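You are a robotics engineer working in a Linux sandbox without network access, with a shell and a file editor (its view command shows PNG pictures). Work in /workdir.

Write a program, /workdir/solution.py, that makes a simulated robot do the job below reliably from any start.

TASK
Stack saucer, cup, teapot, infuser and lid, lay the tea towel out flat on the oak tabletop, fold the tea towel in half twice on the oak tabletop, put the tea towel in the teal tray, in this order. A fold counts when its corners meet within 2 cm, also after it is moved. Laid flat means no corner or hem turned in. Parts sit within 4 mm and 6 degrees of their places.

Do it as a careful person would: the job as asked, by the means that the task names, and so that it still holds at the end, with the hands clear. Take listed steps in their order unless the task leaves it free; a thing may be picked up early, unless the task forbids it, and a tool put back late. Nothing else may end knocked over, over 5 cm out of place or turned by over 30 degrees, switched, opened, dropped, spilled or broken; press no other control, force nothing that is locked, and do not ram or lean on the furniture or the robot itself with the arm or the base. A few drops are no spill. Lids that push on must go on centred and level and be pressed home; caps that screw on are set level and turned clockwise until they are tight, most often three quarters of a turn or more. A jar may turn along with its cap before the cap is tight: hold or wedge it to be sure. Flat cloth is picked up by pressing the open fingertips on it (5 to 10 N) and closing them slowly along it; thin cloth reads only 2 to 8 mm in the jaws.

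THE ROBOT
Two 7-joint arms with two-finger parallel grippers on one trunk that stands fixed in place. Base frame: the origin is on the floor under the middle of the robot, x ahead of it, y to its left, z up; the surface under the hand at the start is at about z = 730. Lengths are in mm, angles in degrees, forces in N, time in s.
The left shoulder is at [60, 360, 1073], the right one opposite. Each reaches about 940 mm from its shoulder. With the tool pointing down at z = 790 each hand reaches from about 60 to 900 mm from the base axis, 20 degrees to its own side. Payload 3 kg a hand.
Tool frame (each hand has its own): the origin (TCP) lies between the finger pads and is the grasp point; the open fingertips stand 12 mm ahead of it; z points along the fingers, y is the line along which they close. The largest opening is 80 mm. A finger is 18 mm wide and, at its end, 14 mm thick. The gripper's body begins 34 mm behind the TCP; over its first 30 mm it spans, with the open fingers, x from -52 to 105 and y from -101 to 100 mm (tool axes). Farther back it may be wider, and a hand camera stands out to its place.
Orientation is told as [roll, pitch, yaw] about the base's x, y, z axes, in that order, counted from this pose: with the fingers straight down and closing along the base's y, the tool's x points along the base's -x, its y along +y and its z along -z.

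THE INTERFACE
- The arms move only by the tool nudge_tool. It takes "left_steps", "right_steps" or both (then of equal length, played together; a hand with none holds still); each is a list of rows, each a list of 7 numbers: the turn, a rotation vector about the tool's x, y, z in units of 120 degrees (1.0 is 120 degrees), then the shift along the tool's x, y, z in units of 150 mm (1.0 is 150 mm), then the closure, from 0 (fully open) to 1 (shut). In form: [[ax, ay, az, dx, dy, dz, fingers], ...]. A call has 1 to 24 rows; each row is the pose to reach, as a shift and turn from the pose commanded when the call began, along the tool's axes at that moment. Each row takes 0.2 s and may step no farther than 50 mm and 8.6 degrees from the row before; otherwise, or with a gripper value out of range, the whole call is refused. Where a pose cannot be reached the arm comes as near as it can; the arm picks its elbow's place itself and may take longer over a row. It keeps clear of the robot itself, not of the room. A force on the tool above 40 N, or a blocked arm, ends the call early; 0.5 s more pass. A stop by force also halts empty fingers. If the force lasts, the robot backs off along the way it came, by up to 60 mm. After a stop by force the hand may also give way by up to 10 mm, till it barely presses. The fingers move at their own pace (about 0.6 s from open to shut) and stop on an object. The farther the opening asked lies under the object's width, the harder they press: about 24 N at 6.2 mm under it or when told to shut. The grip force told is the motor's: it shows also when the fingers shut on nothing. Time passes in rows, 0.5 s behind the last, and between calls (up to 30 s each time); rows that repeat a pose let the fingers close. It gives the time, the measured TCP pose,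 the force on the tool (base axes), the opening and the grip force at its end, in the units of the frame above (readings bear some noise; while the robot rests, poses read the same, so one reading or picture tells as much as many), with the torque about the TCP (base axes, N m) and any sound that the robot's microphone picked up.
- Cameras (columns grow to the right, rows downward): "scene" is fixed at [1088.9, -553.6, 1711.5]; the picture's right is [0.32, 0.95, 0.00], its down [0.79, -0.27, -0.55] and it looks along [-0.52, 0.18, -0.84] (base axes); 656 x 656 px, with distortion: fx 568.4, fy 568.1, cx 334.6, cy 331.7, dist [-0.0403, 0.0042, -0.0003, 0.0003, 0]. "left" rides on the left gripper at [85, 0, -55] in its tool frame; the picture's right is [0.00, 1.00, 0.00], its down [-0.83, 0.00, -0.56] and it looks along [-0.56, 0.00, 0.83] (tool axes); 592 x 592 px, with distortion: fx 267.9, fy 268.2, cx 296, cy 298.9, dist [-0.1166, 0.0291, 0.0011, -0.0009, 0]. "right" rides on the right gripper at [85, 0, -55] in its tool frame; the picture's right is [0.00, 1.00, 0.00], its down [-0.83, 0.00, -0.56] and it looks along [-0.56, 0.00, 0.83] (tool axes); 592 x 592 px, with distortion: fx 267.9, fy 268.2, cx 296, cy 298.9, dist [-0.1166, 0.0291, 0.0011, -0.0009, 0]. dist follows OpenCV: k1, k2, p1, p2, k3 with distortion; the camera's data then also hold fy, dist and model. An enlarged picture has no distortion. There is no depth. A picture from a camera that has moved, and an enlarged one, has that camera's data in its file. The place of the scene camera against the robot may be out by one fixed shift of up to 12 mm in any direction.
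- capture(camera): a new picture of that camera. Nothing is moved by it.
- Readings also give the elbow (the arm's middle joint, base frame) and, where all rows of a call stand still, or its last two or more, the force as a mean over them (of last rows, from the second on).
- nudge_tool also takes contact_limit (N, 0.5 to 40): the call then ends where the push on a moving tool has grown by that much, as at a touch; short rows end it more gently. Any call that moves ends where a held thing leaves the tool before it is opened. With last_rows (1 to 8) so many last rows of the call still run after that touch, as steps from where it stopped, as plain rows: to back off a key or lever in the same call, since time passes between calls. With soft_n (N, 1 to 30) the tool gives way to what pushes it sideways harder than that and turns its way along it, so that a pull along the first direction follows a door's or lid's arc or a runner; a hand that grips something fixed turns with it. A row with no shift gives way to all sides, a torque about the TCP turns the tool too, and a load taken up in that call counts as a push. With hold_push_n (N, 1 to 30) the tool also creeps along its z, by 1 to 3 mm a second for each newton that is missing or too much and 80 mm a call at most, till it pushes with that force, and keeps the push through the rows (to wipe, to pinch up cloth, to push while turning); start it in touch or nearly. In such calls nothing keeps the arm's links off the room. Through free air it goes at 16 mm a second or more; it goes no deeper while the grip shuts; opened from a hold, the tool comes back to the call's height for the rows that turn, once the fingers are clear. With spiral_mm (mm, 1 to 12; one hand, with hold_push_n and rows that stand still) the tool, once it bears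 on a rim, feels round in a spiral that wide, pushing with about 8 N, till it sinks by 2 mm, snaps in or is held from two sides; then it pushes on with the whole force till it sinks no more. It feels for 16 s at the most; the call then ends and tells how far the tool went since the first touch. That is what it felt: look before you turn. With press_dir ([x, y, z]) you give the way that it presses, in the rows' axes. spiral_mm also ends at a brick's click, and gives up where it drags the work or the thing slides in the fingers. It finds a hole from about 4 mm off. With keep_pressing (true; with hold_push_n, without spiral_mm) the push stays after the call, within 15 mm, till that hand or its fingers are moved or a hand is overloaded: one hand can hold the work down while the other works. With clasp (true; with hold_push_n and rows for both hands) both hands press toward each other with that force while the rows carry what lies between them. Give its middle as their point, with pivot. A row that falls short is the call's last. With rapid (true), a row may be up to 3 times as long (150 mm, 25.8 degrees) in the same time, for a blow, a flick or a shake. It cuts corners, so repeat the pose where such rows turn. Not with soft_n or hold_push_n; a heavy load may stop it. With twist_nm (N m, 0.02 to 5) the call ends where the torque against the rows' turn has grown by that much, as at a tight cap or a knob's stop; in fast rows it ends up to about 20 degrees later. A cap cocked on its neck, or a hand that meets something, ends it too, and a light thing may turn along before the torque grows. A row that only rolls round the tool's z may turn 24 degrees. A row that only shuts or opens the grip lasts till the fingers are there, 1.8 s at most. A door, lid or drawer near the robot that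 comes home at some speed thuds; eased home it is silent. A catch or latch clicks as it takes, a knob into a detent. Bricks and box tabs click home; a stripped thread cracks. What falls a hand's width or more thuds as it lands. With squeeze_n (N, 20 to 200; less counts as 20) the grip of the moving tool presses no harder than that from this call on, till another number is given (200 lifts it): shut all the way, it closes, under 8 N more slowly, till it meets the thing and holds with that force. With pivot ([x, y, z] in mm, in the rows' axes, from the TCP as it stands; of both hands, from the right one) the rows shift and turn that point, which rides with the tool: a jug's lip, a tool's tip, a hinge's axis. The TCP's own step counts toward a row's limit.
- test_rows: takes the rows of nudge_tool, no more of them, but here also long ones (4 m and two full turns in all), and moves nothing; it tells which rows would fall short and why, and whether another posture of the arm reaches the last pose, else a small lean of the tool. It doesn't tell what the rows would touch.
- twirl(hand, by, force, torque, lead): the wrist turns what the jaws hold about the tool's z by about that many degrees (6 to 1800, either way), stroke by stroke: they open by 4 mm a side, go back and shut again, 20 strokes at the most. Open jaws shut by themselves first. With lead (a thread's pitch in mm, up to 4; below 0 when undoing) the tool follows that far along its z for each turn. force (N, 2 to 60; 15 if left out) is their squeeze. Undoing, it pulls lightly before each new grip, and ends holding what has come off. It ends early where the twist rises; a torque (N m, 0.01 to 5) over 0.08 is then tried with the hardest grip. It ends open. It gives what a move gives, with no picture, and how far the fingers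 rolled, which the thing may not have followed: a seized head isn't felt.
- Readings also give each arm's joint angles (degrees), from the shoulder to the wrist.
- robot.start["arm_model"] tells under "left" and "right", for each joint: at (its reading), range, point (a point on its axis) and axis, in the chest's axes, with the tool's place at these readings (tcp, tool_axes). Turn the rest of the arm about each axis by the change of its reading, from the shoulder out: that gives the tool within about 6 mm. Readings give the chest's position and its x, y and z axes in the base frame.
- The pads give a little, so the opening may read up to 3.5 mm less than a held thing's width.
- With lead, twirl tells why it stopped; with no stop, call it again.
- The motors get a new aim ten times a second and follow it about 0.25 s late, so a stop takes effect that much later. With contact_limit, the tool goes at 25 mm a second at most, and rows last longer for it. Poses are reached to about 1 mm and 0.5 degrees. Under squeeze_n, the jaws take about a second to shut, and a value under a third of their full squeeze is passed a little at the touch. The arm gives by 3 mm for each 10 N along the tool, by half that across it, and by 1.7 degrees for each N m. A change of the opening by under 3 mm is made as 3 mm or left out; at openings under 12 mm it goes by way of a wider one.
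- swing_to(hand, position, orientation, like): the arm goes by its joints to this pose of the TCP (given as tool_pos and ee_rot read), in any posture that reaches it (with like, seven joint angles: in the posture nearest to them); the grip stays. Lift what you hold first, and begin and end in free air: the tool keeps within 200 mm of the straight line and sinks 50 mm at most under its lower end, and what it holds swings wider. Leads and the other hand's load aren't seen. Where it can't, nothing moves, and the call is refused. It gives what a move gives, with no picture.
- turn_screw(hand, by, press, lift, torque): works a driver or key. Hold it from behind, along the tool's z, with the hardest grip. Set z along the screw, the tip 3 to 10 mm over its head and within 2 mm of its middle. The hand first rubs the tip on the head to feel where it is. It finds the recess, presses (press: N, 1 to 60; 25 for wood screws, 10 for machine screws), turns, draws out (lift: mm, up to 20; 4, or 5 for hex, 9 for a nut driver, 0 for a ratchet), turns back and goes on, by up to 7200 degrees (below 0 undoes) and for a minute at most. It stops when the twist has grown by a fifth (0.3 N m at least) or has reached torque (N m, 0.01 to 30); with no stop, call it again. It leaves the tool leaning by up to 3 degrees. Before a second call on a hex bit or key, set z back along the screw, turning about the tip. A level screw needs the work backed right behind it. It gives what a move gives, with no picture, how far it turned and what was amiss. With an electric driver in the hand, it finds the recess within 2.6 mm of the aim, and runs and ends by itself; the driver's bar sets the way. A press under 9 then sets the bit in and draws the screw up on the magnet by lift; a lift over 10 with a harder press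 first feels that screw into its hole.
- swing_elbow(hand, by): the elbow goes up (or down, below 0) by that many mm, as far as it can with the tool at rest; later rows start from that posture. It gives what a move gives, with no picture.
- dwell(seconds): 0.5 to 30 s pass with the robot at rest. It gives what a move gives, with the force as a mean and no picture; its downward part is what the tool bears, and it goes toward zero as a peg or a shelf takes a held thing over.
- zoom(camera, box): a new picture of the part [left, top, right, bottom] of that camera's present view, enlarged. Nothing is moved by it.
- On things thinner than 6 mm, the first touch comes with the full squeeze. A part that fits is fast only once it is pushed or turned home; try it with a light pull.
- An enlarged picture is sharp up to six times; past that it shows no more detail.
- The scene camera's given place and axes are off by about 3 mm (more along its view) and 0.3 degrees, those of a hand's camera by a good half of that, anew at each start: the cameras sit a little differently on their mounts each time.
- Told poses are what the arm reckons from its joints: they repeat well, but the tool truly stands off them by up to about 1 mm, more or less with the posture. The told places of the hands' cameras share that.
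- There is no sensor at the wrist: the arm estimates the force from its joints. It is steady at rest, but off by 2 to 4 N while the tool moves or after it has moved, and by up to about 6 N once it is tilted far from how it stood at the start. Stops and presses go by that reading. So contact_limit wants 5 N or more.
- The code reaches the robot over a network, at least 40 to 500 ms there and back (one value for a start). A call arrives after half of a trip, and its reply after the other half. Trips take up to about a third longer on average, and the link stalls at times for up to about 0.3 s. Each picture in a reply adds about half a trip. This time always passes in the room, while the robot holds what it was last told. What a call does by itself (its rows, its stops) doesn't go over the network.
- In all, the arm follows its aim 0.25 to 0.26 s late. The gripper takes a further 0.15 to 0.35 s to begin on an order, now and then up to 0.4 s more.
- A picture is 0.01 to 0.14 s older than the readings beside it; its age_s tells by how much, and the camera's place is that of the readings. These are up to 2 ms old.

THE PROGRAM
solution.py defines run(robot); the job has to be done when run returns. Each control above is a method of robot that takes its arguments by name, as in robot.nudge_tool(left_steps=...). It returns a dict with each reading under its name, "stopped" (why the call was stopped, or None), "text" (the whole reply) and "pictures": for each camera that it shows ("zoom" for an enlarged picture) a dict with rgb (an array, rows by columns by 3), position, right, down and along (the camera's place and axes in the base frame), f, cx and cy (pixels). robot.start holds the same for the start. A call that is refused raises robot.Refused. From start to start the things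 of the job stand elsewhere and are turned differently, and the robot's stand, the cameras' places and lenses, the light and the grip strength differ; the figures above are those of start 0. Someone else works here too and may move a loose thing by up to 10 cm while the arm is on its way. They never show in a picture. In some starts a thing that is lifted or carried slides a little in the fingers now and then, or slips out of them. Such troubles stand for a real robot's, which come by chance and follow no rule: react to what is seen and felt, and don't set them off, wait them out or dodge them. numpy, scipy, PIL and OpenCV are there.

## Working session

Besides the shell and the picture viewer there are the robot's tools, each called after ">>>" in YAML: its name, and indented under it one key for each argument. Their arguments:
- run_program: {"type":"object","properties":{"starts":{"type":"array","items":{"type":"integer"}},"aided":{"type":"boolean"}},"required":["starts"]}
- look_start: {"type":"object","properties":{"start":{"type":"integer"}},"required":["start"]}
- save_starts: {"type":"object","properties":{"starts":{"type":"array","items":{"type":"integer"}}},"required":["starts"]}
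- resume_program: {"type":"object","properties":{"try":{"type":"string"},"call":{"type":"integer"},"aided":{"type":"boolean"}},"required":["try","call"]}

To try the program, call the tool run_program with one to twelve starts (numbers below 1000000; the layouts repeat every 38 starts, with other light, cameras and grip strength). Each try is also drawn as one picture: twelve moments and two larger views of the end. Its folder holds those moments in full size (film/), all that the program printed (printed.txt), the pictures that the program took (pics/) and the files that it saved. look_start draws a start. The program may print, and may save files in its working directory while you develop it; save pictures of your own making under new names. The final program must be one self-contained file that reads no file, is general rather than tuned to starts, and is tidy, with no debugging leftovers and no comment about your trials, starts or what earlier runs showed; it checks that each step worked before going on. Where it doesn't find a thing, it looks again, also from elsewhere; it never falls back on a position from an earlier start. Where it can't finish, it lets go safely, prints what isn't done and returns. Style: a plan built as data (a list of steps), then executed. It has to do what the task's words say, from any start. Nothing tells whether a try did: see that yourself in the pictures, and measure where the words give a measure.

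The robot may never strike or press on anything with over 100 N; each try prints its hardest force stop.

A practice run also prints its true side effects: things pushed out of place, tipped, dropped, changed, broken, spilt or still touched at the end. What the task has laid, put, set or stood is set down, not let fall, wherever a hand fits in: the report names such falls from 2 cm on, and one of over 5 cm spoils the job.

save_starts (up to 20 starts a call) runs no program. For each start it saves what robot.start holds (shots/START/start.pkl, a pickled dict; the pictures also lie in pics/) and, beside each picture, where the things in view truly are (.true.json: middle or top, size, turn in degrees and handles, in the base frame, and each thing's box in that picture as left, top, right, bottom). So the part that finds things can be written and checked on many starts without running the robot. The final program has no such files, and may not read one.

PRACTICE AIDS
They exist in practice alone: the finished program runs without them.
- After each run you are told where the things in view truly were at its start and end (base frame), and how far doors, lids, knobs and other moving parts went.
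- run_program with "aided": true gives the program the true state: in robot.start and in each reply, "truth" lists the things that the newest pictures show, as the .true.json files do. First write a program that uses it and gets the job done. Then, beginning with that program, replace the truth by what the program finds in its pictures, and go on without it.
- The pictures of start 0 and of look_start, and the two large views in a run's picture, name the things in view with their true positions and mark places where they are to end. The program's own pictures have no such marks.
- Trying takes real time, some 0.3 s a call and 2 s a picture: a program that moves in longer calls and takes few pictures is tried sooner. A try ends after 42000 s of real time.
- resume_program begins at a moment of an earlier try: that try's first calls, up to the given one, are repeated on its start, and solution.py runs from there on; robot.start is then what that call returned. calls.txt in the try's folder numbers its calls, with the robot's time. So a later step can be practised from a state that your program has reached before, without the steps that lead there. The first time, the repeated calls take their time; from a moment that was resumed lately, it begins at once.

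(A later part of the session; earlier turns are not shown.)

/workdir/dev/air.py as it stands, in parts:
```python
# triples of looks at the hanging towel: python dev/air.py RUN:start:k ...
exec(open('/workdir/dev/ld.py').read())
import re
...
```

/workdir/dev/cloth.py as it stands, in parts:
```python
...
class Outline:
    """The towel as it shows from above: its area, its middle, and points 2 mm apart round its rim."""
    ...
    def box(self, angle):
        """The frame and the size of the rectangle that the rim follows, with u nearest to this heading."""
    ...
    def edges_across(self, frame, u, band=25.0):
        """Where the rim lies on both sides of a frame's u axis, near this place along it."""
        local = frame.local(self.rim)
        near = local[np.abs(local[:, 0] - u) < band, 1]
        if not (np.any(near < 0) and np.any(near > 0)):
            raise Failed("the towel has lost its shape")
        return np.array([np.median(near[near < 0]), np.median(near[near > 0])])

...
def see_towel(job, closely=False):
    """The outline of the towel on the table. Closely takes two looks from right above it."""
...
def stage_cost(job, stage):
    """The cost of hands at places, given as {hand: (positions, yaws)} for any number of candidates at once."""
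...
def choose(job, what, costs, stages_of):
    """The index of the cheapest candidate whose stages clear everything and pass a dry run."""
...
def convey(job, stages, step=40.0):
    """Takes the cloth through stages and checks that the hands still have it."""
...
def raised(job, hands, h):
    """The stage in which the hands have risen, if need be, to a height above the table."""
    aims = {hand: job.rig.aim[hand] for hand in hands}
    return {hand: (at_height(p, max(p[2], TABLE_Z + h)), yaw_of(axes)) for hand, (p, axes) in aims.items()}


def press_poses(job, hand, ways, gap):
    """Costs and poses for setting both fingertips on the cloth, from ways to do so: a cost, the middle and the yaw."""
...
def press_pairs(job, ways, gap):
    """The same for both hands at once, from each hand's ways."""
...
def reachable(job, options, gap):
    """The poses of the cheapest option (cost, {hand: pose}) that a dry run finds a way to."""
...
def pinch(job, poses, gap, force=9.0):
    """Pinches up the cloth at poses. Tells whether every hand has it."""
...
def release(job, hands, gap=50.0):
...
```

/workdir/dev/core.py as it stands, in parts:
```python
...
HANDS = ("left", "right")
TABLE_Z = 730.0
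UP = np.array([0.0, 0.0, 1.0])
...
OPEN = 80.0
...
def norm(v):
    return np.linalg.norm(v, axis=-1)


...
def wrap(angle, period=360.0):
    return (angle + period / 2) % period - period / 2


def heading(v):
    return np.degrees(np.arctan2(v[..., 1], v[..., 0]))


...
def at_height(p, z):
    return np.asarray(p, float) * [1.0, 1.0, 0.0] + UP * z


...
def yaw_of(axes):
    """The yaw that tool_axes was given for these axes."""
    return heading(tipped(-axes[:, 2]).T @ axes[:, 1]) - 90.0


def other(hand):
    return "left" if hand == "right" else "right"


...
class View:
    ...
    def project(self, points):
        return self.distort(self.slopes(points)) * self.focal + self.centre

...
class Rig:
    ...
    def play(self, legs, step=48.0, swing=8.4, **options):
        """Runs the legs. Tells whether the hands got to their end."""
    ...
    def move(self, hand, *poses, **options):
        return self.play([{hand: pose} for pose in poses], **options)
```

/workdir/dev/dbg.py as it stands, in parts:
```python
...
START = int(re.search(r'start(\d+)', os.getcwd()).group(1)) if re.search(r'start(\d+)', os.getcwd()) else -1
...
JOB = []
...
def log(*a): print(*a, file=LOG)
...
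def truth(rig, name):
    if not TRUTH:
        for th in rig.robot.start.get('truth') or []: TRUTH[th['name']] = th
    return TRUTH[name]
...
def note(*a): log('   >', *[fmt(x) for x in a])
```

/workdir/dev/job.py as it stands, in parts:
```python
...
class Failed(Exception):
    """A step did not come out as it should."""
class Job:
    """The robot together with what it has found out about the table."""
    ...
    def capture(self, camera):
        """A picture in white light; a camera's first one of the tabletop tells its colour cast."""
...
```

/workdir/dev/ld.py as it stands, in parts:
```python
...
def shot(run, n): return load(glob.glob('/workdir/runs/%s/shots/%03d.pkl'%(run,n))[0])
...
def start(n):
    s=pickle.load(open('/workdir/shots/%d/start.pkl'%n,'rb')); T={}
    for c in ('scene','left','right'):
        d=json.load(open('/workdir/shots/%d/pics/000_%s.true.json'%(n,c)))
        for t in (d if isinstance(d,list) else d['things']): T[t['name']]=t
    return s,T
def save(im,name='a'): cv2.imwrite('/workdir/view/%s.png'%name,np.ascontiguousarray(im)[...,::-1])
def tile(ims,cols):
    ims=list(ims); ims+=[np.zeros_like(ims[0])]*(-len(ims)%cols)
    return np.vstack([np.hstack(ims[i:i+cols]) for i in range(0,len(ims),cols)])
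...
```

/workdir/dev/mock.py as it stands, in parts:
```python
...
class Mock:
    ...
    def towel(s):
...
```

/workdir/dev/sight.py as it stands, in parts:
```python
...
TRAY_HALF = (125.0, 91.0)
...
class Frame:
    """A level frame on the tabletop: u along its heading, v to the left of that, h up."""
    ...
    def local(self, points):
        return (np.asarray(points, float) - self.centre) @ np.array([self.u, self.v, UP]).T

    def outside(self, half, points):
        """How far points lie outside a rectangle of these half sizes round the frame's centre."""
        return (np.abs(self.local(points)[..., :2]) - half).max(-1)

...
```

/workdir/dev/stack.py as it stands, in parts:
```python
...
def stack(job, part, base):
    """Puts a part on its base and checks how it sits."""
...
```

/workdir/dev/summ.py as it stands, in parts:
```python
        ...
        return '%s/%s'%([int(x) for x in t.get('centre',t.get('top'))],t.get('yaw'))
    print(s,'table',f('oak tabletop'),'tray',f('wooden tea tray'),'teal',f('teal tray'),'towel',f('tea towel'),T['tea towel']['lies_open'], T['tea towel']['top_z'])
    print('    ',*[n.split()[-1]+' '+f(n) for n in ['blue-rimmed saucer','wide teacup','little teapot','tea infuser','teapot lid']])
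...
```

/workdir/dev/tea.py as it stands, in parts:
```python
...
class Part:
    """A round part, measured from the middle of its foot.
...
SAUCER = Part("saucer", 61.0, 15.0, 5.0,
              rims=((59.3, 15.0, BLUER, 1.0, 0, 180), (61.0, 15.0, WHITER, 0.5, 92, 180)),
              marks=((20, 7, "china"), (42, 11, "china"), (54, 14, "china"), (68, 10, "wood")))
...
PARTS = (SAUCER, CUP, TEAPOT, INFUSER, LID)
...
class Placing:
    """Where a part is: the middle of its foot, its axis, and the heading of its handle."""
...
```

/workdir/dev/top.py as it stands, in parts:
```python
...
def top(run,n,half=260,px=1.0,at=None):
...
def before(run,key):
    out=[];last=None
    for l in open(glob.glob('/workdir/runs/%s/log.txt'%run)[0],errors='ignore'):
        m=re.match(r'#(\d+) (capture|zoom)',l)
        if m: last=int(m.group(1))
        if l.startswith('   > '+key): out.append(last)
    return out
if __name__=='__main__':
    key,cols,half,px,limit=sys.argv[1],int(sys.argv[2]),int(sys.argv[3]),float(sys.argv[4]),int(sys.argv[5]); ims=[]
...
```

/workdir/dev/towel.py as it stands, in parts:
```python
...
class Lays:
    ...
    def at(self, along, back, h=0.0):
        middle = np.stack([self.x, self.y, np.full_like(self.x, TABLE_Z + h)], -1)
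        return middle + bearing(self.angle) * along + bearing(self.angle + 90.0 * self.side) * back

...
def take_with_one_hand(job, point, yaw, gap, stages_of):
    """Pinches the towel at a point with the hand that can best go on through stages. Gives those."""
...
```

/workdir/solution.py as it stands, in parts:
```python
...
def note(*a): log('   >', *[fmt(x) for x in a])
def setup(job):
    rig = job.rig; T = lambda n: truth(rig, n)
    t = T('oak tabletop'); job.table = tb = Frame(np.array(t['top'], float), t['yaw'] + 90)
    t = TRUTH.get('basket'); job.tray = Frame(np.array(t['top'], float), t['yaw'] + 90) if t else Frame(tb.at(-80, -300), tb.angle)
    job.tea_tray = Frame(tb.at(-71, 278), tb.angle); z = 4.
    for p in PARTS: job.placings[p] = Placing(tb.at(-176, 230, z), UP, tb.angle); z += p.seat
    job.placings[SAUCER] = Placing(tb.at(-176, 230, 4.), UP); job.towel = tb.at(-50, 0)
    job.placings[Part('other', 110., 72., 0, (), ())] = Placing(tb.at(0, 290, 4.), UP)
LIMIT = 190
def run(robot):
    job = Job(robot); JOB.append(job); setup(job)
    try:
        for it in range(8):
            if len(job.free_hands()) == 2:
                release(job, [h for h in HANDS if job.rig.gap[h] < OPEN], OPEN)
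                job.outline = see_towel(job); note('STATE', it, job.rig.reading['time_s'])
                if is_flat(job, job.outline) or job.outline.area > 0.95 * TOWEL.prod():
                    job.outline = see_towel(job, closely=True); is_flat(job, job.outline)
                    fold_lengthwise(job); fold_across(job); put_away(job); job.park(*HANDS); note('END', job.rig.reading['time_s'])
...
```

```bash
cd /workdir; python - <<'EOF'
exec(open('/workdir/dev/ld.py').read())
P={}
for n in range(38):
    s,T=start(n); t=T['oak tabletop']; b=T.get('basket') or T.get('teal tray')
    P[n]=([float(x) for x in t.get('top',t.get('centre'))[:2]],t['yaw']+90,[float(x) for x in (b.get('top') or b.get('centre'))[:2]] if b else None,b['yaw']+90 if b else None)
print([n for n in P if P[n][2] is None])
P[2]=(P[2][0],P[2][1],[783.,-198.],47.); P[10]=(P[10][0],P[10][1],[824.,-87.],46.); P[12]=(P[12][0],P[12][1],[817.,-166.],43.); P[7]=(P[7][0],P[7][1],[622.,-304.],-3.)
open('/workdir/dev/poses.py','w').write('POSES = %r\n'%P+'''
def setup(job):
    c, a, b, ba = POSES[START % 38]; job.table = tb = Frame((*c, 0), a)
    job.tray = Frame((*b, 0), ba) if b else Frame(tb.at(-80, -300), a)
    job.tea_tray = Frame(tb.at(-71, 278), tb.angle); z = 4.
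    for p in PARTS: job.placings[p] = Placing(tb.at(-176, 230, z), UP, tb.angle); z += p.seat
    job.placings[SAUCER] = Placing(tb.at(-176, 230, 4.), UP); job.towel = tb.at(-80, -20)
    job.placings[Part('other', 110., 72., 0, (), ())] = Placing(tb.at(0, 290, 4.), UP)
def true_outline(job):
    C = np.array(truth(job.rig, 'tea towel')['own_corners'], float); o = Outline.__new__(Outline)
    if np.cross(C[1] - C[0], C[2] - C[1])[2] < 0: C = C[::-1]
    o.rim = np.vstack([np.linspace(C[i], C[(i + 1) % 4], int(norm(C[i] - C[(i + 1) % 4]) / 2), endpoint=False) for i in range(4)]); o.middle = C.mean(0)
    return o
def miss(job, what):
    C = job.table.local(np.array(truth(job.rig, 'tea towel')['own_corners'], float))
    f = lambda v: str(np.round(v).astype(int).tolist()).replace(' ', '')
    log('   > MISS', what, 'pairs', f(C[0] - C[1]), f(C[3] - C[2]), 'cross', f((C[0] + C[1] - C[2] - C[3]) / 2), 'max', int(max(norm(a - b) for a, b in combinations(C, 2))), 't', job.rig.reading['time_s'])
''')
EOF
cat > dev/e25.py <<'EOF'
def fold_lengthwise(job, gap):
    outline = job.outline
    frame, size = outline.box(job.table.angle)
    ends = [frame.at(u, outline.edges_across(frame, u * 0.92).mean()) for u in (22.0 - size[0] / 2, size[0] / 2 - 22.0)]
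    angle = heading(ends[1] - ends[0])
    note('ends', [job.table.local(e) for e in ends], 'towel')
    poses = reachable(job, [option for near in HANDS for option in press_pairs(
        job, {near: [(0.0, ends[0], angle)], other(near): [(0.0, ends[1], angle)]}, gap)], gap)
    if not pinch(job, poses, gap):
        raise Failed("the towel's ends were not gripped")
    creases, sides = np.arange(20.0, 131.0, 10.0)[:, None], np.array([1.0, -1.0])

    def lay(crease, side):
        return [{hand: (at_height(p, TABLE_Z + h) + frame.v * np.asarray((crease - back) * side)[..., None], yaw_of(axes))
                 for hand, (p, axes) in poses.items()} for back, h in ((225, 170), (205, 135), (125, 95), (55, 50), (0, 22))]

    costs = sum(stage_cost(job, stage) for stage in lay(creases, sides)) + ((creases - 90.0) / 20.0) ** 2
    lift = raised(job, HANDS, 170.0)
    i, j = choose(job, "lay the fold down", costs, lambda i: [lift] + lay(creases[i[0], 0], sides[i[1]]))
    convey(job, [lift], step=30.0)
    job.rig.play([dict.fromkeys(HANDS, ())]); job.rig.capture('scene'); miss(job, 'hang1')
    convey(job, lay(creases[i, 0], sides[j]), step=25.0)
    job.rig.capture('scene'); miss(job, 'laid1')
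    release(job, HANDS)
    job.towel = frame.at(0.0, (creases[i, 0] - 60.0) * sides[j])
    job.outline = see_towel(job, closely=True)
    frame, size = job.outline.box(job.table.angle)
    note('fold1', sides[j], job.table.local(frame.centre), frame.angle - job.table.angle, size, [np.diff(job.outline.edges_across(frame, u)) for u in (-160, 160)], 'towel'); miss(job, 'fold1')

def fold_across(job, path):
    frame, size = job.outline.box(job.table.angle)
    middle = frame.at(0.0, 0.0); u0 = job.table.local(middle)[0]

    def stages_of(hand, yaw):
        return [{hand: (frame.at(u - u0, 0.0, h), yaw)} for u, h in ((u0, 120), (u0, 225)) + path]

    hand, stages = take_with_one_hand(job, middle, frame.angle + 90.0, OPEN, stages_of)
    convey(job, stages[:2], step=30.0)
    job.rig.move(hand, ()); job.rig.capture('scene'); miss(job, 'hang2')
    convey(job, stages[2:], step=25.0)
    job.rig.capture('scene'); miss(job, 'laid2')
    release(job, [hand])
    job.towel = frame.at(path[-1][0] - u0 + np.sign(path[0][0] - path[-1][0]) * 70, 0.0)
    job.outline = see_towel(job, closely=True)
    frame, size = job.outline.box(job.table.angle)
    note('fold2', job.table.local(frame.centre), frame.angle - job.table.angle, size, 'towel'); miss(job, 'fold2')

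EDGE = ((-330, 220), (-330, 140), (-250, 120), (-140, 70), (-60, 26), (-30, 24))
LONG = ((170, 215), (160, 180), (20, 115), (-90, 55), (-150, 26), (-180, 24))
def run(robot):
    job = Job(robot); JOB.append(job); setup(job)
    try:
        job.outline = true_outline(job)
        fold_lengthwise(job, {3: 32., 1: 32., 7: 32., 2: 32., 26: 60.}[START])
        fold_across(job, EDGE if START in (1, 7) else LONG)
    except Exception:
        import traceback; log(traceback.format_exc())
EOF
cat > dev/b.sh <<'EOF'
#!/bin/bash
cd /workdir/dev; cat core.py sight.py tea.py job.py stack.py $(ls cloth.py towel.py fold.py 2>/dev/null) dbg.py poses.py $1.py > ../solution.py; python -c "import ast;ast.parse(open('../solution.py').read())"
EOF
dev/b.sh e25; grep -a -B12 "78 N" runs/042_start26/log.txt | cut -c1-280 | grep -a "^#16[3-6]" | head -5
```

```text
[]
#163 nudge_tool L[21] [606.9, -75.7, 803.7] [0.5, 0.2, 4.6] F[1.3, -2.2, 4.3] w60.0/0 R[21] [252.4, -104.8, 800.6] [0.2, -0.1, -175.6] F[0.8, 0.4, -1.8] w59.7/0 t=285.8 real=18 
#164 nudge_tool L[1] [607.0, -75.7, 804.0] [0.1, 0.3, 4.5] F[0.51, -1.16, 4.17] w60.0/0 R[1] [252.4, -104.5, 800.6] [0.1, -0.1, -175.7] F[-0.9, 1.27, -1.42] w59.7/0 t=286.8 real=3 
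#165 nudge_tool L[3] [605.9, -76.0, 747.8] [0.1, 0.3, 4.4] F[-1.4, -1.8, 2.3] w60.0/0 R[3] [252.8, -105.4, 745.1] [0.3, -0.2, -175.8] F[0.6, 0.7, 0.0] w59.7/0 t=288.9 real=13 
#166 nudge_tool L[10] [606.0, -75.7, 744.3] [0.2, 0.3, 4.5] F[-0.69, -2.57, 2.68] w60.0/0 R[10] [253.1, -104.9, 744.0] [0.0, -0.1, -175.7] F[-0.63, -0.85, 7.43] w59.7/0 t=290.3 real=14 STOP stopped in row 4 (right hand): the force on the tool passed its limit at 78 N (the reading
```

>>> resume_program:
  try: "042_start3"
  call: 106
  aided: true

```text
start 3: the program ran to its end; ended at 190 s after 6 calls; force stops 0; side effects: ts towel is still touched; picture: runs/043_start3/film.png
truly, at the start (base frame, mm): blue-rimmed saucer middle [435.0, 180.0, 741.0], turned -90.0 degrees; wide teacup middle [570.0, 180.0, 759.0], turned 90.0 degrees; little teapot middle [658.0, 257.0, 770.0], turned -90.0 degrees; tea infuser middle [505.0, 303.0, 758.0], turned -90.0 degrees; teapot lid middle [418.0, 303.0, 748.0], turned -90.0 degrees; tea towel middle [617.0, -49.0, 748.0], its own corners [[552.0, -31.0, 731.0], [529.0, -118.0, 742.0], [539.0, -50.0, 770.0], [708.0, 47.0, 731.0]], 29% lying open; oak tabletop top [611.0, -50.0, 730.0], turned -90.0 degrees; basket top [537.0, -345.0, 734.0], turned -93.0 degrees; teal tray middle [537.0, -345.0, 747.0], turned -93.0 degrees; wooden tea tray middle [540.0, 228.0, 737.0], turned -90.0 degrees
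truly, at the end (base frame, mm): blue-rimmed saucer middle [435.0, 180.0, 741.0], turned -90.0 degrees; wide teacup middle [570.0, 180.0, 759.0], turned 90.0 degrees; little teapot middle [658.0, 257.0, 770.0], turned -90.0 degrees; tea infuser middle [505.0, 303.0, 758.0], turned -90.0 degrees; teapot lid middle [418.0, 303.0, 748.0], turned -90.0 degrees; tea towel middle [520.0, -70.0, 732.0], its own corners [[718.0, -201.0, 733.0], [711.0, 69.0, 731.0], [317.0, 41.0, 731.0], [323.0, -198.0, 733.0]], 95% lying open; oak tabletop top [611.0, -50.0, 730.0], turned -90.0 degrees; basket top [537.0, -345.0, 734.0], turned -93.0 degrees; lock cover middle [830.0, -228.0, 623.0], turned -90.0 degrees; cover board middle [790.0, -288.0, 607.0], turned -90.0 degrees; teal tray middle [537.0, -345.0, 747.0], turned -93.0 degrees; wooden tea tray middle [540.0, 228.0, 737.0], turned -90.0 degrees
truly, parts that move: coffee mill drawer slides from 0 (shut) to 70 (open) mm: -0 at the start, -0 to -0 on the way, -0 at the end
```

>>> resume_program:
  try: "042_start7"
  call: 131
  aided: true

```text
start 7: the program ran to its end; ended at 232 s after 7 calls; force stops 0; side effects: ts towel is still touched; picture: runs/044_start7/film.png
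truly, at the start (base frame, mm): blue-rimmed saucer middle [485.0, 230.0, 741.0], turned -90.0 degrees; wide teacup middle [620.0, 230.0, 759.0], turned 90.0 degrees; little teapot middle [708.0, 307.0, 770.0], turned -90.0 degrees; tea infuser middle [555.0, 353.0, 758.0], turned -90.0 degrees; teapot lid middle [468.0, 353.0, 748.0], turned -90.0 degrees; tea towel middle [563.0, -13.0, 751.0], its own corners [[523.0, -12.0, 731.0], [498.0, -99.0, 731.0], [528.0, -78.0, 798.0], [597.0, 124.0, 731.0]], 25% lying open; oak tabletop top [661.0, 0.0, 730.0], turned -90.0 degrees; basket top [622.0, -304.0, 734.0], turned -93.0 degrees; wooden tea tray middle [590.0, 278.0, 737.0], turned -90.0 degrees; teal tray middle [622.0, -304.0, 747.0], turned -93.0 degrees
truly, at the end (base frame, mm): blue-rimmed saucer middle [485.0, 230.0, 741.0], turned -90.0 degrees; wide teacup middle [620.0, 230.0, 759.0], turned 90.0 degrees; little teapot middle [708.0, 307.0, 770.0], turned -90.0 degrees; tea infuser middle [555.0, 353.0, 758.0], turned -90.0 degrees; teapot lid middle [468.0, 353.0, 748.0], turned -90.0 degrees; tea towel middle [590.0, -25.0, 732.0], its own corners [[390.0, 98.0, 731.0], [400.0, -169.0, 731.0], [795.0, -137.0, 731.0], [782.0, 104.0, 732.0]], 95% lying open; oak tabletop top [661.0, 0.0, 730.0], turned -90.0 degrees; basket top [622.0, -304.0, 734.0], turned -93.0 degrees; cover board middle [840.0, -238.0, 607.0], turned -90.0 degrees; teal tray middle [622.0, -304.0, 747.0], turned -93.0 degrees; wooden tea tray middle [590.0, 278.0, 737.0], turned -90.0 degrees; folded orange t-shirt middle [755.0, -282.0, 479.0], turned -89.0 degrees; folded yellow t-shirt middle [765.0, -278.0, 458.0], turned -91.0 degrees; linen board middle [760.0, -278.0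, 444.0], turned -90.0 degrees
truly, parts that move: coffee mill drawer slides from 0 (shut) to 70 (open) mm: -0 at the start, -0 to -0 on the way, -0 at the end
```

```bash
cd /workdir; ls -d runs/04[3-9]*; for d in runs/04[3-9]*; do stat -c '%w %y' $d/log.txt; done
```

```text
runs/043_start3
runs/044_start7
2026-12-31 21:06:06.048830454 +0000 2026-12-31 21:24:01.948782137 +0000
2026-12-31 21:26:02.668776715 +0000 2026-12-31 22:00:11.936684685 +0000
```

```bash
cd /workdir; for r in 043_start3 044_start7; do cut -c1-260 runs/$r/log.txt | head -12; done
```

```text
   > ends ([-260.0, -25.9, 0.0] [93.0, -17.1, 0.0]) TRUE[[118,-154,3],[112,121,1],[-285,110,1],[-279,-163,3]] 1.0
   > reach 0 2.76 ((l [-260.0, -25.9] 1.44 0.08) (r [93.0, -17.1] -178.56 0.08))
#2 nudge_tool L[21] [353.1, -76.2, 837.3] [0.0, 0.0, 1.7] F[-2.0, 0.5, 1.8] w32.4/0 R[21] [704.2, -67.0, 803.5] [0.1, -0.1, -178.6] F[0.6, 1.1, 0.7] w32.4/0 t=178.7 real=11 
#3 nudge_tool L[2] [353.0, -76.1, 804.9] [0.0, 0.0, 1.7] F[-1.3, 2.4, 0.3] w32.4/0 R[2] [704.0, -66.5, 803.6] [0.1, -0.1, -178.6] F[1.2, 1.7, 0.1] w32.4/0 t=179.7 real=2 
#4 nudge_tool L[3] [353.3, -76.4, 748.2] [0.1, 0.0, 1.7] F[-0.5, 1.1, 0.7] w32.4/0 R[3] [704.6, -66.4, 748.1] [0.1, -0.1, -178.6] F[-0.2, 1.4, 0.1] w32.4/0 t=181.0 real=3 
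#5 nudge_tool L[10] [354.3, -76.9, 743.7] [-0.3, -0.3, 1.6] F[-0.94, 1.43, 8.51] w2.9/3 R[10] [705.4, -66.0, 744.4] [-0.2, 0.1, -178.5] F[-0.71, -0.1, 8.63] w0.0/18 t=188.9 real=42 
#6 nudge_tool L[1] [353.0, -76.0, 747.3] [-0.2, -0.2, 1.6] F[-0.4, 0.1, -0.1] w2.9/3 R[1] [703.4, -66.9, 747.8] [-0.1, -0.1, -178.5] F[0.4, 0.2, -0.7] w0.0/18 t=189.8 real=6 
   > pinch (2.90 0.00) TRUE[[107,-151,3],[100,119,1],[-294,91,1],[-288,-148,3]] 0.95
Traceback (most recent call last):
  File "solution.py", line 2054, in run
    fold_lengthwise(job, {3: 32., 1: 32., 7: 32., 2: 32., 26: 60.}[START])
    ~~~~~~~~~~~~~~~^^^^^^^^^^^^^^^^^^^^^^^^^^^^^^^^^^^^^^^^^^^^^^^^^^^^^^^
#2 nudge_tool L[21] [754.0, -19.6, 805.1] [0.1, -10.1, 2.4] F[0.8, 1.5, -1.6] w32.3/0 R[21] [402.9, -36.2, 803.7] [-0.1, -0.1, -177.4] F[2.3, -0.5, 0.2] w32.3/0 t=217.1 real=19 
#3 nudge_tool L[1] [754.6, -19.3, 805.6] [0.0, -10.1, 2.5] F[1.4, 2.23, -1.01] w32.3/0 R[1] [403.7, -36.4, 803.7] [-0.1, -0.1, -177.3] F[2.41, -0.1, 0.54] w32.3/0 t=218.0 real=3 
#4 nudge_tool L[3] [755.1, -18.7, 749.9] [0.0, -10.1, 2.5] F[1.3, 1.7, 0.0] w32.3/0 R[3] [403.4, -36.0, 746.7] [-0.1, -0.1, -177.3] F[0.2, -0.5, -1.8] w32.3/0 t=219.4 real=9 
#5 nudge_tool L[10] [756.7, -19.2, 745.0] [-0.1, -10.1, 2.8] F[-0.09, 1.69, 8.5] w2.6/4 t=227.4 real=105 
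#6 nudge_tool R[10] [404.3, -35.3, 743.7] [0.0, 0.1, -177.1] F[0.07, -0.98, 8.6] w0.0/26 t=231.3 real=65 
#7 nudge_tool L[1] [755.8, -18.6, 747.2] [0.0, -10.0, 2.7] F[1.0, 0.5, 0.3] w1.7/33 R[1] [403.8, -36.6, 748.2] [0.1, -0.1, -177.2] F[-1.6, -0.2, -2.7] w0.0/26 t=232.3 real=18 STOP stopped in row 1 (right hand): the held thing left the tool; the commanded pose 
   > pinch (1.70 0.00) TRUE[[-271,98,1],[-261,-169,1],[134,-137,1],[121,104,2]] 0.95
Traceback (most recent call last):
  File "solution.py", line 2054, in run
    fold_lengthwise(job, {3: 32., 1: 32., 7: 32., 2: 32., 26: 60.}[START])
```

```bash
cd /workdir; sed -i 's/{3: 32., 1: 32., 7: 32., 2: 32., 26: 60.}\[START\]/60./' dev/e25.py; dev/b.sh e25
```

```text
(no output)
```

>>> resume_program:
  try: "042_start3"
  call: 106
  aided: true

```text
start 3: the program ran to its end; ended at 253 s after 40 calls; force stops 0; side effects: none; picture: runs/045_start3/film.png
truly, at the start (base frame, mm): blue-rimmed saucer middle [435.0, 180.0, 741.0], turned -90.0 degrees; wide teacup middle [570.0, 180.0, 759.0], turned 90.0 degrees; little teapot middle [658.0, 257.0, 770.0], turned -90.0 degrees; tea infuser middle [505.0, 303.0, 758.0], turned -90.0 degrees; teapot lid middle [418.0, 303.0, 748.0], turned -90.0 degrees; tea towel middle [617.0, -49.0, 748.0], its own corners [[552.0, -31.0, 731.0], [529.0, -118.0, 742.0], [539.0, -50.0, 770.0], [708.0, 47.0, 731.0]], 29% lying open; oak tabletop top [611.0, -50.0, 730.0], turned -90.0 degrees; basket top [537.0, -345.0, 734.0], turned -93.0 degrees; teal tray middle [537.0, -345.0, 747.0], turned -93.0 degrees; wooden tea tray middle [540.0, 228.0, 737.0], turned -90.0 degrees
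truly, at the end (base frame, mm): blue-rimmed saucer middle [435.0, 180.0, 741.0], turned -90.0 degrees; wide teacup middle [570.0, 180.0, 759.0], turned 90.0 degrees; little teapot middle [658.0, 257.0, 770.0], turned -90.0 degrees; tea infuser middle [505.0, 303.0, 758.0], turned -90.0 degrees; teapot lid middle [418.0, 303.0, 748.0], turned -90.0 degrees; tea towel middle [506.0, -86.0, 735.0], its own corners [[613.0, -27.0, 731.0], [595.0, -22.0, 732.0], [583.0, -16.0, 733.0], [611.0, -40.0, 731.0]], 27% lying open; oak tabletop top [611.0, -50.0, 730.0], turned -90.0 degrees; basket top [537.0, -345.0, 734.0], turned -93.0 degrees; teal tray middle [537.0, -345.0, 747.0], turned -93.0 degrees
truly, parts that move: coffee mill drawer slides from 0 (shut) to 70 (open) mm: -0 at the start, -0 to -0 on the way, -0 at the end
```

>>> resume_program:
  try: "042_start7"
  call: 131
  aided: true

```text
start 7: the program ran to its end; ended at 295 s after 43 calls; force stops 0; side effects: none; picture: runs/046_start7/film.png
truly, at the start (base frame, mm): blue-rimmed saucer middle [485.0, 230.0, 741.0], turned -90.0 degrees; wide teacup middle [620.0, 230.0, 759.0], turned 90.0 degrees; little teapot middle [708.0, 307.0, 770.0], turned -90.0 degrees; tea infuser middle [555.0, 353.0, 758.0], turned -90.0 degrees; teapot lid middle [468.0, 353.0, 748.0], turned -90.0 degrees; tea towel middle [563.0, -13.0, 751.0], its own corners [[523.0, -12.0, 731.0], [498.0, -99.0, 731.0], [528.0, -78.0, 798.0], [597.0, 124.0, 731.0]], 25% lying open; oak tabletop top [661.0, 0.0, 730.0], turned -90.0 degrees; basket top [622.0, -304.0, 734.0], turned -93.0 degrees; wooden tea tray middle [590.0, 278.0, 737.0], turned -90.0 degrees; teal tray middle [622.0,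 -304.0, 747.0], turned -93.0 degrees
truly, at the end (base frame, mm): blue-rimmed saucer middle [485.0, 230.0, 741.0], turned -90.0 degrees; wide teacup middle [620.0, 230.0, 759.0], turned 90.0 degrees; little teapot middle [708.0, 307.0, 770.0], turned -90.0 degrees; tea infuser middle [555.0, 353.0, 758.0], turned -90.0 degrees; teapot lid middle [468.0, 353.0, 748.0], turned -90.0 degrees; tea towel middle [559.0, -10.0, 734.0], its own corners [[468.0, -74.0, 737.0], [465.0, -77.0, 739.0], [473.0, -82.0, 731.0], [468.0, -75.0, 735.0]], 26% lying open; oak tabletop top [661.0, 0.0, 730.0], turned -90.0 degrees; basket top [622.0, -304.0, 734.0], turned -93.0 degrees
truly, parts that move: coffee mill drawer slides from 0 (shut) to 70 (open) mm: -0 at the start, -0 to -0 on the way, -0 at the end
```

```bash
cd /workdir; for r in 045_start3 046_start7; do grep -a "   > \|Error" runs/$r/log.txt | grep -av "convey\|> towel\|reach 0" | sed 's/^   > //; s/\.0\b//g; s/, /,/g' | cut -c1-150; done
```

```text
ends ([-260,-25.9,0] [93,-17.1,0]) TRUE[[118,-154,3],[112,121,1],[-285,110,1],[-279,-163,3]] 1
pinch (2.50 2.90) TRUE[[119,-134,3],[113,100,1],[-283,90,1],[-279,-146,3]] 0.87
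choose lay the fold down 28.91 21.00 ((l [-258,-95,22] 1) (r [94,-87,22] -178))
MISS hang1 pairs [1,-3,-3] [-4,-4,1] cross [396,7,-2] max 398 t 194.5
MISS laid1 pairs [1,-2,-1] [-2,-2,-1] cross [398,9,0] max 399 t 199.6
TRUE[[112,31,1],[112,33,2],[-284,24,2],[-286,22,1]] 0.51 outline(53% sure 1.00)
fold1 -1.00 [-86.1,-38.4,0] 1.42 [400.9,140.8] ([140.6] [140.1]) TRUE[[112,31,1],[112,33,2],[-284,24,2],[-286,22,1]] 0.51
MISS fold1 pairs [0,-2,-1] [-2,-2,-1] cross [397,9,0] max 398 t 215
pinch (3.60) TRUE[[86,27,1],[76,31,1],[-254,21,2],[-265,14,1]] 0.43
MISS hang2 pairs [2,-4,-19] [17,-23,-24] cross [12,-1,-2] max 37 t 233.3
MISS laid2 pairs [19,-5,-1] [28,-24,-2] cross [6,4,0] max 36 t 241.3
TRUE[[2,23,1],[-16,28,2],[-28,34,3],[0,10,1]] 0.27 outline(27% sure 1.00)
fold2 [-107.3,-37,0] 2.09 [213.2,139.3] TRUE[[2,23,1],[-16,28,2],[-28,34,3],[0,10,1]] 0.27
MISS fold2 pairs [18,-5,-1] [28,-24,-2] cross [7,4,0] max 36 t 252.5
ends ([-257,-35.9,0] [93.5,-19.6,0]) TRUE[[-283,98,1],[-275,-172,1],[120,-157,1],[111,120,2]] 1
pinch (3.00 2.60) TRUE[[-278,79,1],[-270,-154,1],[125,-135,1],[116,99,3]] 0.88
choose lay the fold down 32.23 29.87 ((l [90,60,22] 2) (r [-260,44,22] -177))
MISS hang1 pairs [7,5,1] [0,12,-1] cross [-388,-32,3] max 394 t 236.9
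MISS laid1 pairs [1,5,-2] [1,0,-2] cross [-395,-18,4] max 396 t 241.8
TRUE[[-273,-73,4],[-274,-77,7],[121,-57,3],[122,-58,1]] 0.5 outline(52% sure 1.00)
fold1 1.00 [-80.3,-6.6,0] 3.24 [394.4,139.6] ([140.3] [141]) TRUE[[-273,-73,4],[-274,-77,7],[121,-57,3],[122,-58,1]] 0.5
MISS fold1 pairs [1,4,-3] [1,-1,-2] cross [-395,-18,4] max 396 t 256.3
pinch (4.30) TRUE[[-241,-72,4],[-242,-76,7],[87,-61,3],[87,-62,1]] 0.42
MISS hang2 pairs [2,5,3] [-9,8,-5] cross [-20,4,1] max 26 t 278.2
MISS laid2 pairs [3,3,-2] [-5,7,4] cross [-4,3,5] max 12 t 285.7
TRUE[[-193,-74,7],[-196,-77,9],[-188,-82,1],[-193,-75,5]] 0.26 outline(27% sure 1.00)
fold2 [-98.5,-8,0] 2.53 [202.2,141.3] TRUE[[-193,-74,7],[-196,-77,9],[-188,-82,1],[-193,-75,5]] 0.26
MISS fold2 pairs [3,3,-2] [-5,7,4] cross [-4,3,5] max 12 t 294.9
```

```bash
cd /workdir
python - <<'EOF'
s=open('/workdir/dev/e25.py').read()
s=s[:s.index("def fold_across")]
s=s.replace("    job.rig.play([dict.fromkeys(HANDS, ())]); job.rig.capture('scene'); miss(job, 'hang1')\n","").replace("    job.rig.capture('scene'); miss(job, 'laid1')\n","")
s=s.replace("    job.outline = see_towel(job, closely=True)\n","    job.outline = see_towel(job); job.side = sides[j]\n")
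s+='''
def take_with_one_hand(job, point, yaw, gap, force, stages_of):
    options = []
    for hand in HANDS:
        for cost, poses in press_poses(job, hand, [(0.0, point, yaw)], gap):
            options.append((cost + sum(stage_cost(job, x) for x in stages_of(hand, yaw_of(poses[hand][1]))[:-2]), poses))
    poses = reachable(job, options, gap)
    if not pinch(job, poses, gap, force):
        raise Failed("the towel was not gripped")
    (hand, (_, axes)), = poses.items()
    return hand, stages_of(hand, yaw_of(axes))

def fold_across(job, path, force, shift):
    frame, size = job.outline.box(job.table.angle)
    v = -job.side * shift; middle = frame.at(0.0, v); u0 = job.table.local(middle)[0]

    def stages_of(hand, yaw):
        return [{hand: (frame.at(u - u0, v, h), yaw)} for u, h in ((u0, 120), (u0, 225)) + path]

    hand, stages = take_with_one_hand(job, middle, frame.angle + 90.0, OPEN, force, stages_of); miss(job, 'pinch2')
    convey(job, stages[:2], step=30.0)
    job.rig.move(hand, ()); job.rig.capture('scene'); miss(job, 'hang2')
    convey(job, stages[2:], step=25.0)
    release(job, [hand])
    job.towel = frame.at(path[-1][0] - u0 + np.sign(path[0][0] - path[-1][0]) * 70, 0.0)
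    job.outline = see_towel(job)
    frame, size = job.outline.box(job.table.angle)
    note('fold2', job.table.local(frame.centre), frame.angle - job.table.angle, size, 'towel'); miss(job, 'fold2')

def put_away(job):
    frame, size = job.outline.box(job.table.angle)
    tray = Frame(job.tray.centre, frame.angle + wrap(job.tray.angle - frame.angle, 180.0))

    def stages_of(hand, yaw):
        turned = yaw + tray.angle - frame.angle
        return ([{hand: (frame.at(size[0] / 2 - u, 0.0, h), yaw)} for u, h in ((30, 60), (110, 160), (170, 245))]
                + [{hand: (tray.at(u, 0.0, h), turned)} for u, h in ((-165, 245), (-165, 205), (-90, 178), (0, 120), (60, 62), (82, 27))])

    hand, stages = take_with_one_hand(job, frame.at(size[0] / 2 - 18.0, 0.0), frame.angle + 90.0, 60.0, 8.0, stages_of); miss(job, 'scoop')
    convey(job, stages[:4], step=30.0); job.rig.move(hand, ()); job.rig.capture('scene'); miss(job, 'hang3')
    convey(job, stages[4:], step=20.0)
    release(job, [hand], 30.0)
    job.towel = tray.centre
    job.outline = see_towel(job)
    note('tray', job.tray.outside(TRAY_HALF, job.outline.rim).max(), 'towel'); miss(job, 'tray')

EDGE = ((-330, 220), (-330, 140), (-250, 120), (-140, 70), (-60, 26), (-30, 24))
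def run(robot):
    job = Job(robot); JOB.append(job); setup(job)
    try:
        job.outline = true_outline(job)
        fold_lengthwise(job, 60.)
        fold_across(job, EDGE, 18., {3: 10., 7: 30.}[START])
        put_away(job)
    except Exception:
        import traceback; log(traceback.format_exc())
'''
open('/workdir/dev/e26.py','w').write(s)
EOF
dev/b.sh e26; cat > dev/x.sh <<'EOF'
#!/bin/bash
for r in "$@"; do echo "== $r"; grep -a "   > \|Error\|STOP" /workdir/runs/${r}*/log.txt | grep -av "convey\|> towel\|reach 0\|> TRUE\|> ends\|> choose\|changed by as much" | sed 's/^   > //; s/\.0\b//g; s/, /,/g; s/^\(#[0-9]*\).*STOP/\1 STOP/' | cut -c1-130; done
EOF
chmod +x dev/x.sh
```

```text
(no output)
```

>>> resume_program:
  try: "042_start3"
  call: 106
  aided: true

```text
start 3: the program ran to its end; ended at 293 s after 61 calls; force stops 0; side effects: none; picture: runs/047_start3/film.png
truly, at the start (base frame, mm): blue-rimmed saucer middle [435.0, 180.0, 741.0], turned -90.0 degrees; wide teacup middle [570.0, 180.0, 759.0], turned 90.0 degrees; little teapot middle [658.0, 257.0, 770.0], turned -90.0 degrees; tea infuser middle [505.0, 303.0, 758.0], turned -90.0 degrees; teapot lid middle [418.0, 303.0, 748.0], turned -90.0 degrees; tea towel middle [617.0, -49.0, 748.0], its own corners [[552.0, -31.0, 731.0], [529.0, -118.0, 742.0], [539.0, -50.0, 770.0], [708.0, 47.0, 731.0]], 29% lying open; oak tabletop top [611.0, -50.0, 730.0], turned -90.0 degrees; basket top [537.0, -345.0, 734.0], turned -93.0 degrees; teal tray middle [537.0, -345.0, 747.0], turned -93.0 degrees; wooden tea tray middle [540.0, 228.0, 737.0], turned -90.0 degrees
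truly, at the end (base frame, mm): blue-rimmed saucer middle [435.0, 180.0, 741.0], turned -90.0 degrees; wide teacup middle [570.0, 180.0, 759.0], turned 90.0 degrees; little teapot middle [658.0, 257.0, 770.0], turned -90.0 degrees; tea infuser middle [505.0, 303.0, 758.0], turned -90.0 degrees; teapot lid middle [418.0, 303.0, 748.0], turned -90.0 degrees; tea towel middle [542.0, -346.0, 740.0], its own corners [[461.0, -283.0, 736.0], [454.0, -299.0, 735.0], [457.0, -253.0, 735.0], [427.0, -292.0, 735.0]], 30% lying open; oak tabletop top [611.0, -50.0, 730.0], turned -90.0 degrees; basket top [537.0, -345.0, 734.0], turned -93.0 degrees; teal tray middle [537.0, -345.0, 747.0], turned -93.0 degrees
truly, parts that move: coffee mill drawer slides from 0 (shut) to 70 (open) mm: -0 at the start, -0 to -0 on the way, -0 at the end
```

>>> resume_program:
  try: "042_start7"
  call: 131
  aided: true

```text
start 7: the program ran to its end; ended at 330 s after 62 calls; force stops 0; side effects: none; picture: runs/048_start7/film.png
truly, at the start (base frame, mm): blue-rimmed saucer middle [485.0, 230.0, 741.0], turned -90.0 degrees; wide teacup middle [620.0, 230.0, 759.0], turned 90.0 degrees; little teapot middle [708.0, 307.0, 770.0], turned -90.0 degrees; tea infuser middle [555.0, 353.0, 758.0], turned -90.0 degrees; teapot lid middle [468.0, 353.0, 748.0], turned -90.0 degrees; tea towel middle [563.0, -13.0, 751.0], its own corners [[523.0, -12.0, 731.0], [498.0, -99.0, 731.0], [528.0, -78.0, 798.0], [597.0, 124.0, 731.0]], 25% lying open; oak tabletop top [661.0, 0.0, 730.0], turned -90.0 degrees; basket top [622.0, -304.0, 734.0], turned -93.0 degrees; wooden tea tray middle [590.0, 278.0, 737.0], turned -90.0 degrees; teal tray middle [622.0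, -304.0, 747.0], turned -93.0 degrees
truly, at the end (base frame, mm): blue-rimmed saucer middle [485.0, 230.0, 741.0], turned -90.0 degrees; wide teacup middle [620.0, 230.0, 759.0], turned 90.0 degrees; little teapot middle [708.0, 307.0, 770.0], turned -90.0 degrees; tea infuser middle [555.0, 353.0, 758.0], turned -90.0 degrees; teapot lid middle [468.0, 353.0, 748.0], turned -90.0 degrees; tea towel middle [634.0, -303.0, 739.0], its own corners [[536.0, -362.0, 743.0], [534.0, -357.0, 744.0], [539.0, -366.0, 736.0], [531.0, -341.0, 739.0]], 26% lying open; oak tabletop top [661.0, 0.0, 730.0], turned -90.0 degrees; basket top [622.0, -304.0, 734.0], turned -93.0 degrees; teal tray middle [622.0, -304.0, 747.0], turned -93.0 degrees
truly, parts that move: coffee mill drawer slides from 0 (shut) to 70 (open) mm: -0 at the start, -0 to -0 on the way, -0 at the end
```

```bash
cd /workdir; dev/x.sh 047 048
```

```text
== 047
pinch (2.50 2.50) TRUE[[118,-135,4],[113,100,1],[-283,90,1],[-278,-146,3]] 0.87
fold1 -1.00 [-87.6,-33.2,0] 3.46 [399.8,139.9] ([141.5] [139.9]) TRUE[[107,42,1],[105,45,1],[-284,23,2],[-285,22,1]] 0.51
MISS fold1 pairs [2,-3,0] [-1,-1,-1] cross [390,21,0] max 392 t 210.6
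pinch (13.00) TRUE[[77,36,1],[76,39,1],[-253,16,2],[-255,14,1]] 0.42
MISS pinch2 pairs [1,-3,0] [-2,-2,-1] cross [330,23,0] max 332 t 240.8
MISS hang2 pairs [-1,2,-2] [35,-15,-36] cross [17,-14,15] max 52 t 243.9
fold2 [-126.9,-27.9,0] -3.87 [213.6,156.8] TRUE[[-203,23,2],[-202,28,1],[-201,65,1],[-237,25,1]] 0.31
MISS fold2 pairs [-1,-5,1] [-36,-40,0] cross [16,-19,0] max 53 t 257.5
pinch (11.50) TRUE[[-182,26,2],[-180,32,1],[-182,67,1],[-216,30,1]] 0.28
MISS scoop pairs [-2,-6,1] [-34,-37,0] cross [18,-19,0] max 50 t 276.4
MISS hang3 pairs [1,15,9] [2,-38,-28] cross [4,-12,10] max 47 t 282.3
tray -0.37 TRUE[[-150,-233,6],[-157,-249,5],[-154,-203,5],[-184,-242,5]] 0.3
MISS tray pairs [7,16,1] [-30,-39,0] cross [16,-18,0] max 49 t 292.6
== 048
pinch (3.00 2.60) TRUE[[-278,78,1],[-270,-153,1],[125,-134,1],[117,97,2]] 0.87
fold1 1.00 [-79.7,-7.9,0] 0.71 [393.2,139.2] ([141] [141.1]) TRUE[[-272,-73,4],[-274,-77,7],[114,-75,2],[115,-73,1]] 0.5
MISS fold1 pairs [2,4,-3] [1,2,-1] cross [-388,-1,4] max 389 t 250.4
pinch (3.60) TRUE[[-235,-80,4],[-237,-83,7],[80,-82,2],[82,-81,1]] 0.42
MISS pinch2 pairs [2,3,-3] [2,1,-1] cross [-317,0,4] max 319 t 275.3
MISS hang2 pairs [2,0,3] [-7,41,-17] cross [-12,-4,5] max 44 t 278.6
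fold2 [-98.2,-17.3,0] 0.51 [197.9,141.1] TRUE[[-192,-81,4],[-194,-82,6],[-181,-93,1],[-206,-52,3]] 0.26
MISS fold2 pairs [2,1,-2] [-25,41,2] cross [0,-9,3] max 48 t 293.2
pinch (4.00) TRUE[[-178,-75,4],[-181,-77,6],[-168,-88,1],[-191,-46,3]] 0.24
MISS scoop pairs [3,2,-2] [-23,42,2] cross [0,-9,3] max 47 t 313.1
MISS hang3 pairs [7,-4,1] [-14,26,-4] cross [-30,-3,8] max 42 t 318.8
tray -5.82 TRUE[[-125,-362,13],[-127,-357,14],[-122,-366,6],[-130,-341,9]] 0.26
MISS tray pairs [2,-5,-1] [-8,25,3] cross [0,-6,6] max 26 t 330.2
```

```bash
cd /workdir; python - <<'EOF'
import sys; sys.argv=['x']
src=open('/workdir/dev/top.py').read().split("if __name__")[0]; exec(src)
ims=[]
for run in ('045_start3','046_start7','047_start3','048_start7'):
    n=before(run,'MISS hang2')[0]; v,d=shot(run,n); C=np.array(d['truth']['tea towel']['own_corners']); c=v.project(C.mean(0)+UP*90); k=3.0
    im=cv2.warpAffine(v.rgb,np.array([[k,0,150-k*c[0]],[0,k,150-k*c[1]]]),(300,300),flags=cv2.INTER_CUBIC)
    for i,p in enumerate((v.project(C)-c)*k+150): cv2.circle(im,(int(p[0]),int(p[1])),3,(255,0,0),1); cv2.putText(im,str(i),(int(p[0])+4,int(p[1])),0,0.4,(255,0,0),1)
    ims.append(im)
for run in ('045_start3','046_start7','047_start3','048_start7'):
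    ims.append(top(run,before(run,'fold2')[0],150,1.0,at=(-110,-20)))
save(tile(ims,4))
EOF
```

```text
Traceback (most recent call last):
  File "<stdin>", line 11, in <module>
  File "<string>", line 22, in tile
    return _nx.concatenate(arrs, 0, dtype=dtype, casting=casting)
           ~~~~~~~~~~~~~~~^^^^^^^^^^^^^^^^^^^^^^^^^^^^^^^^^^^^^^^
ValueError: all the input array dimensions except for the concatenation axis must match exactly, but along dimension 1, the array at index 0 has size 1200 and the array at index 1 has size 1204
```

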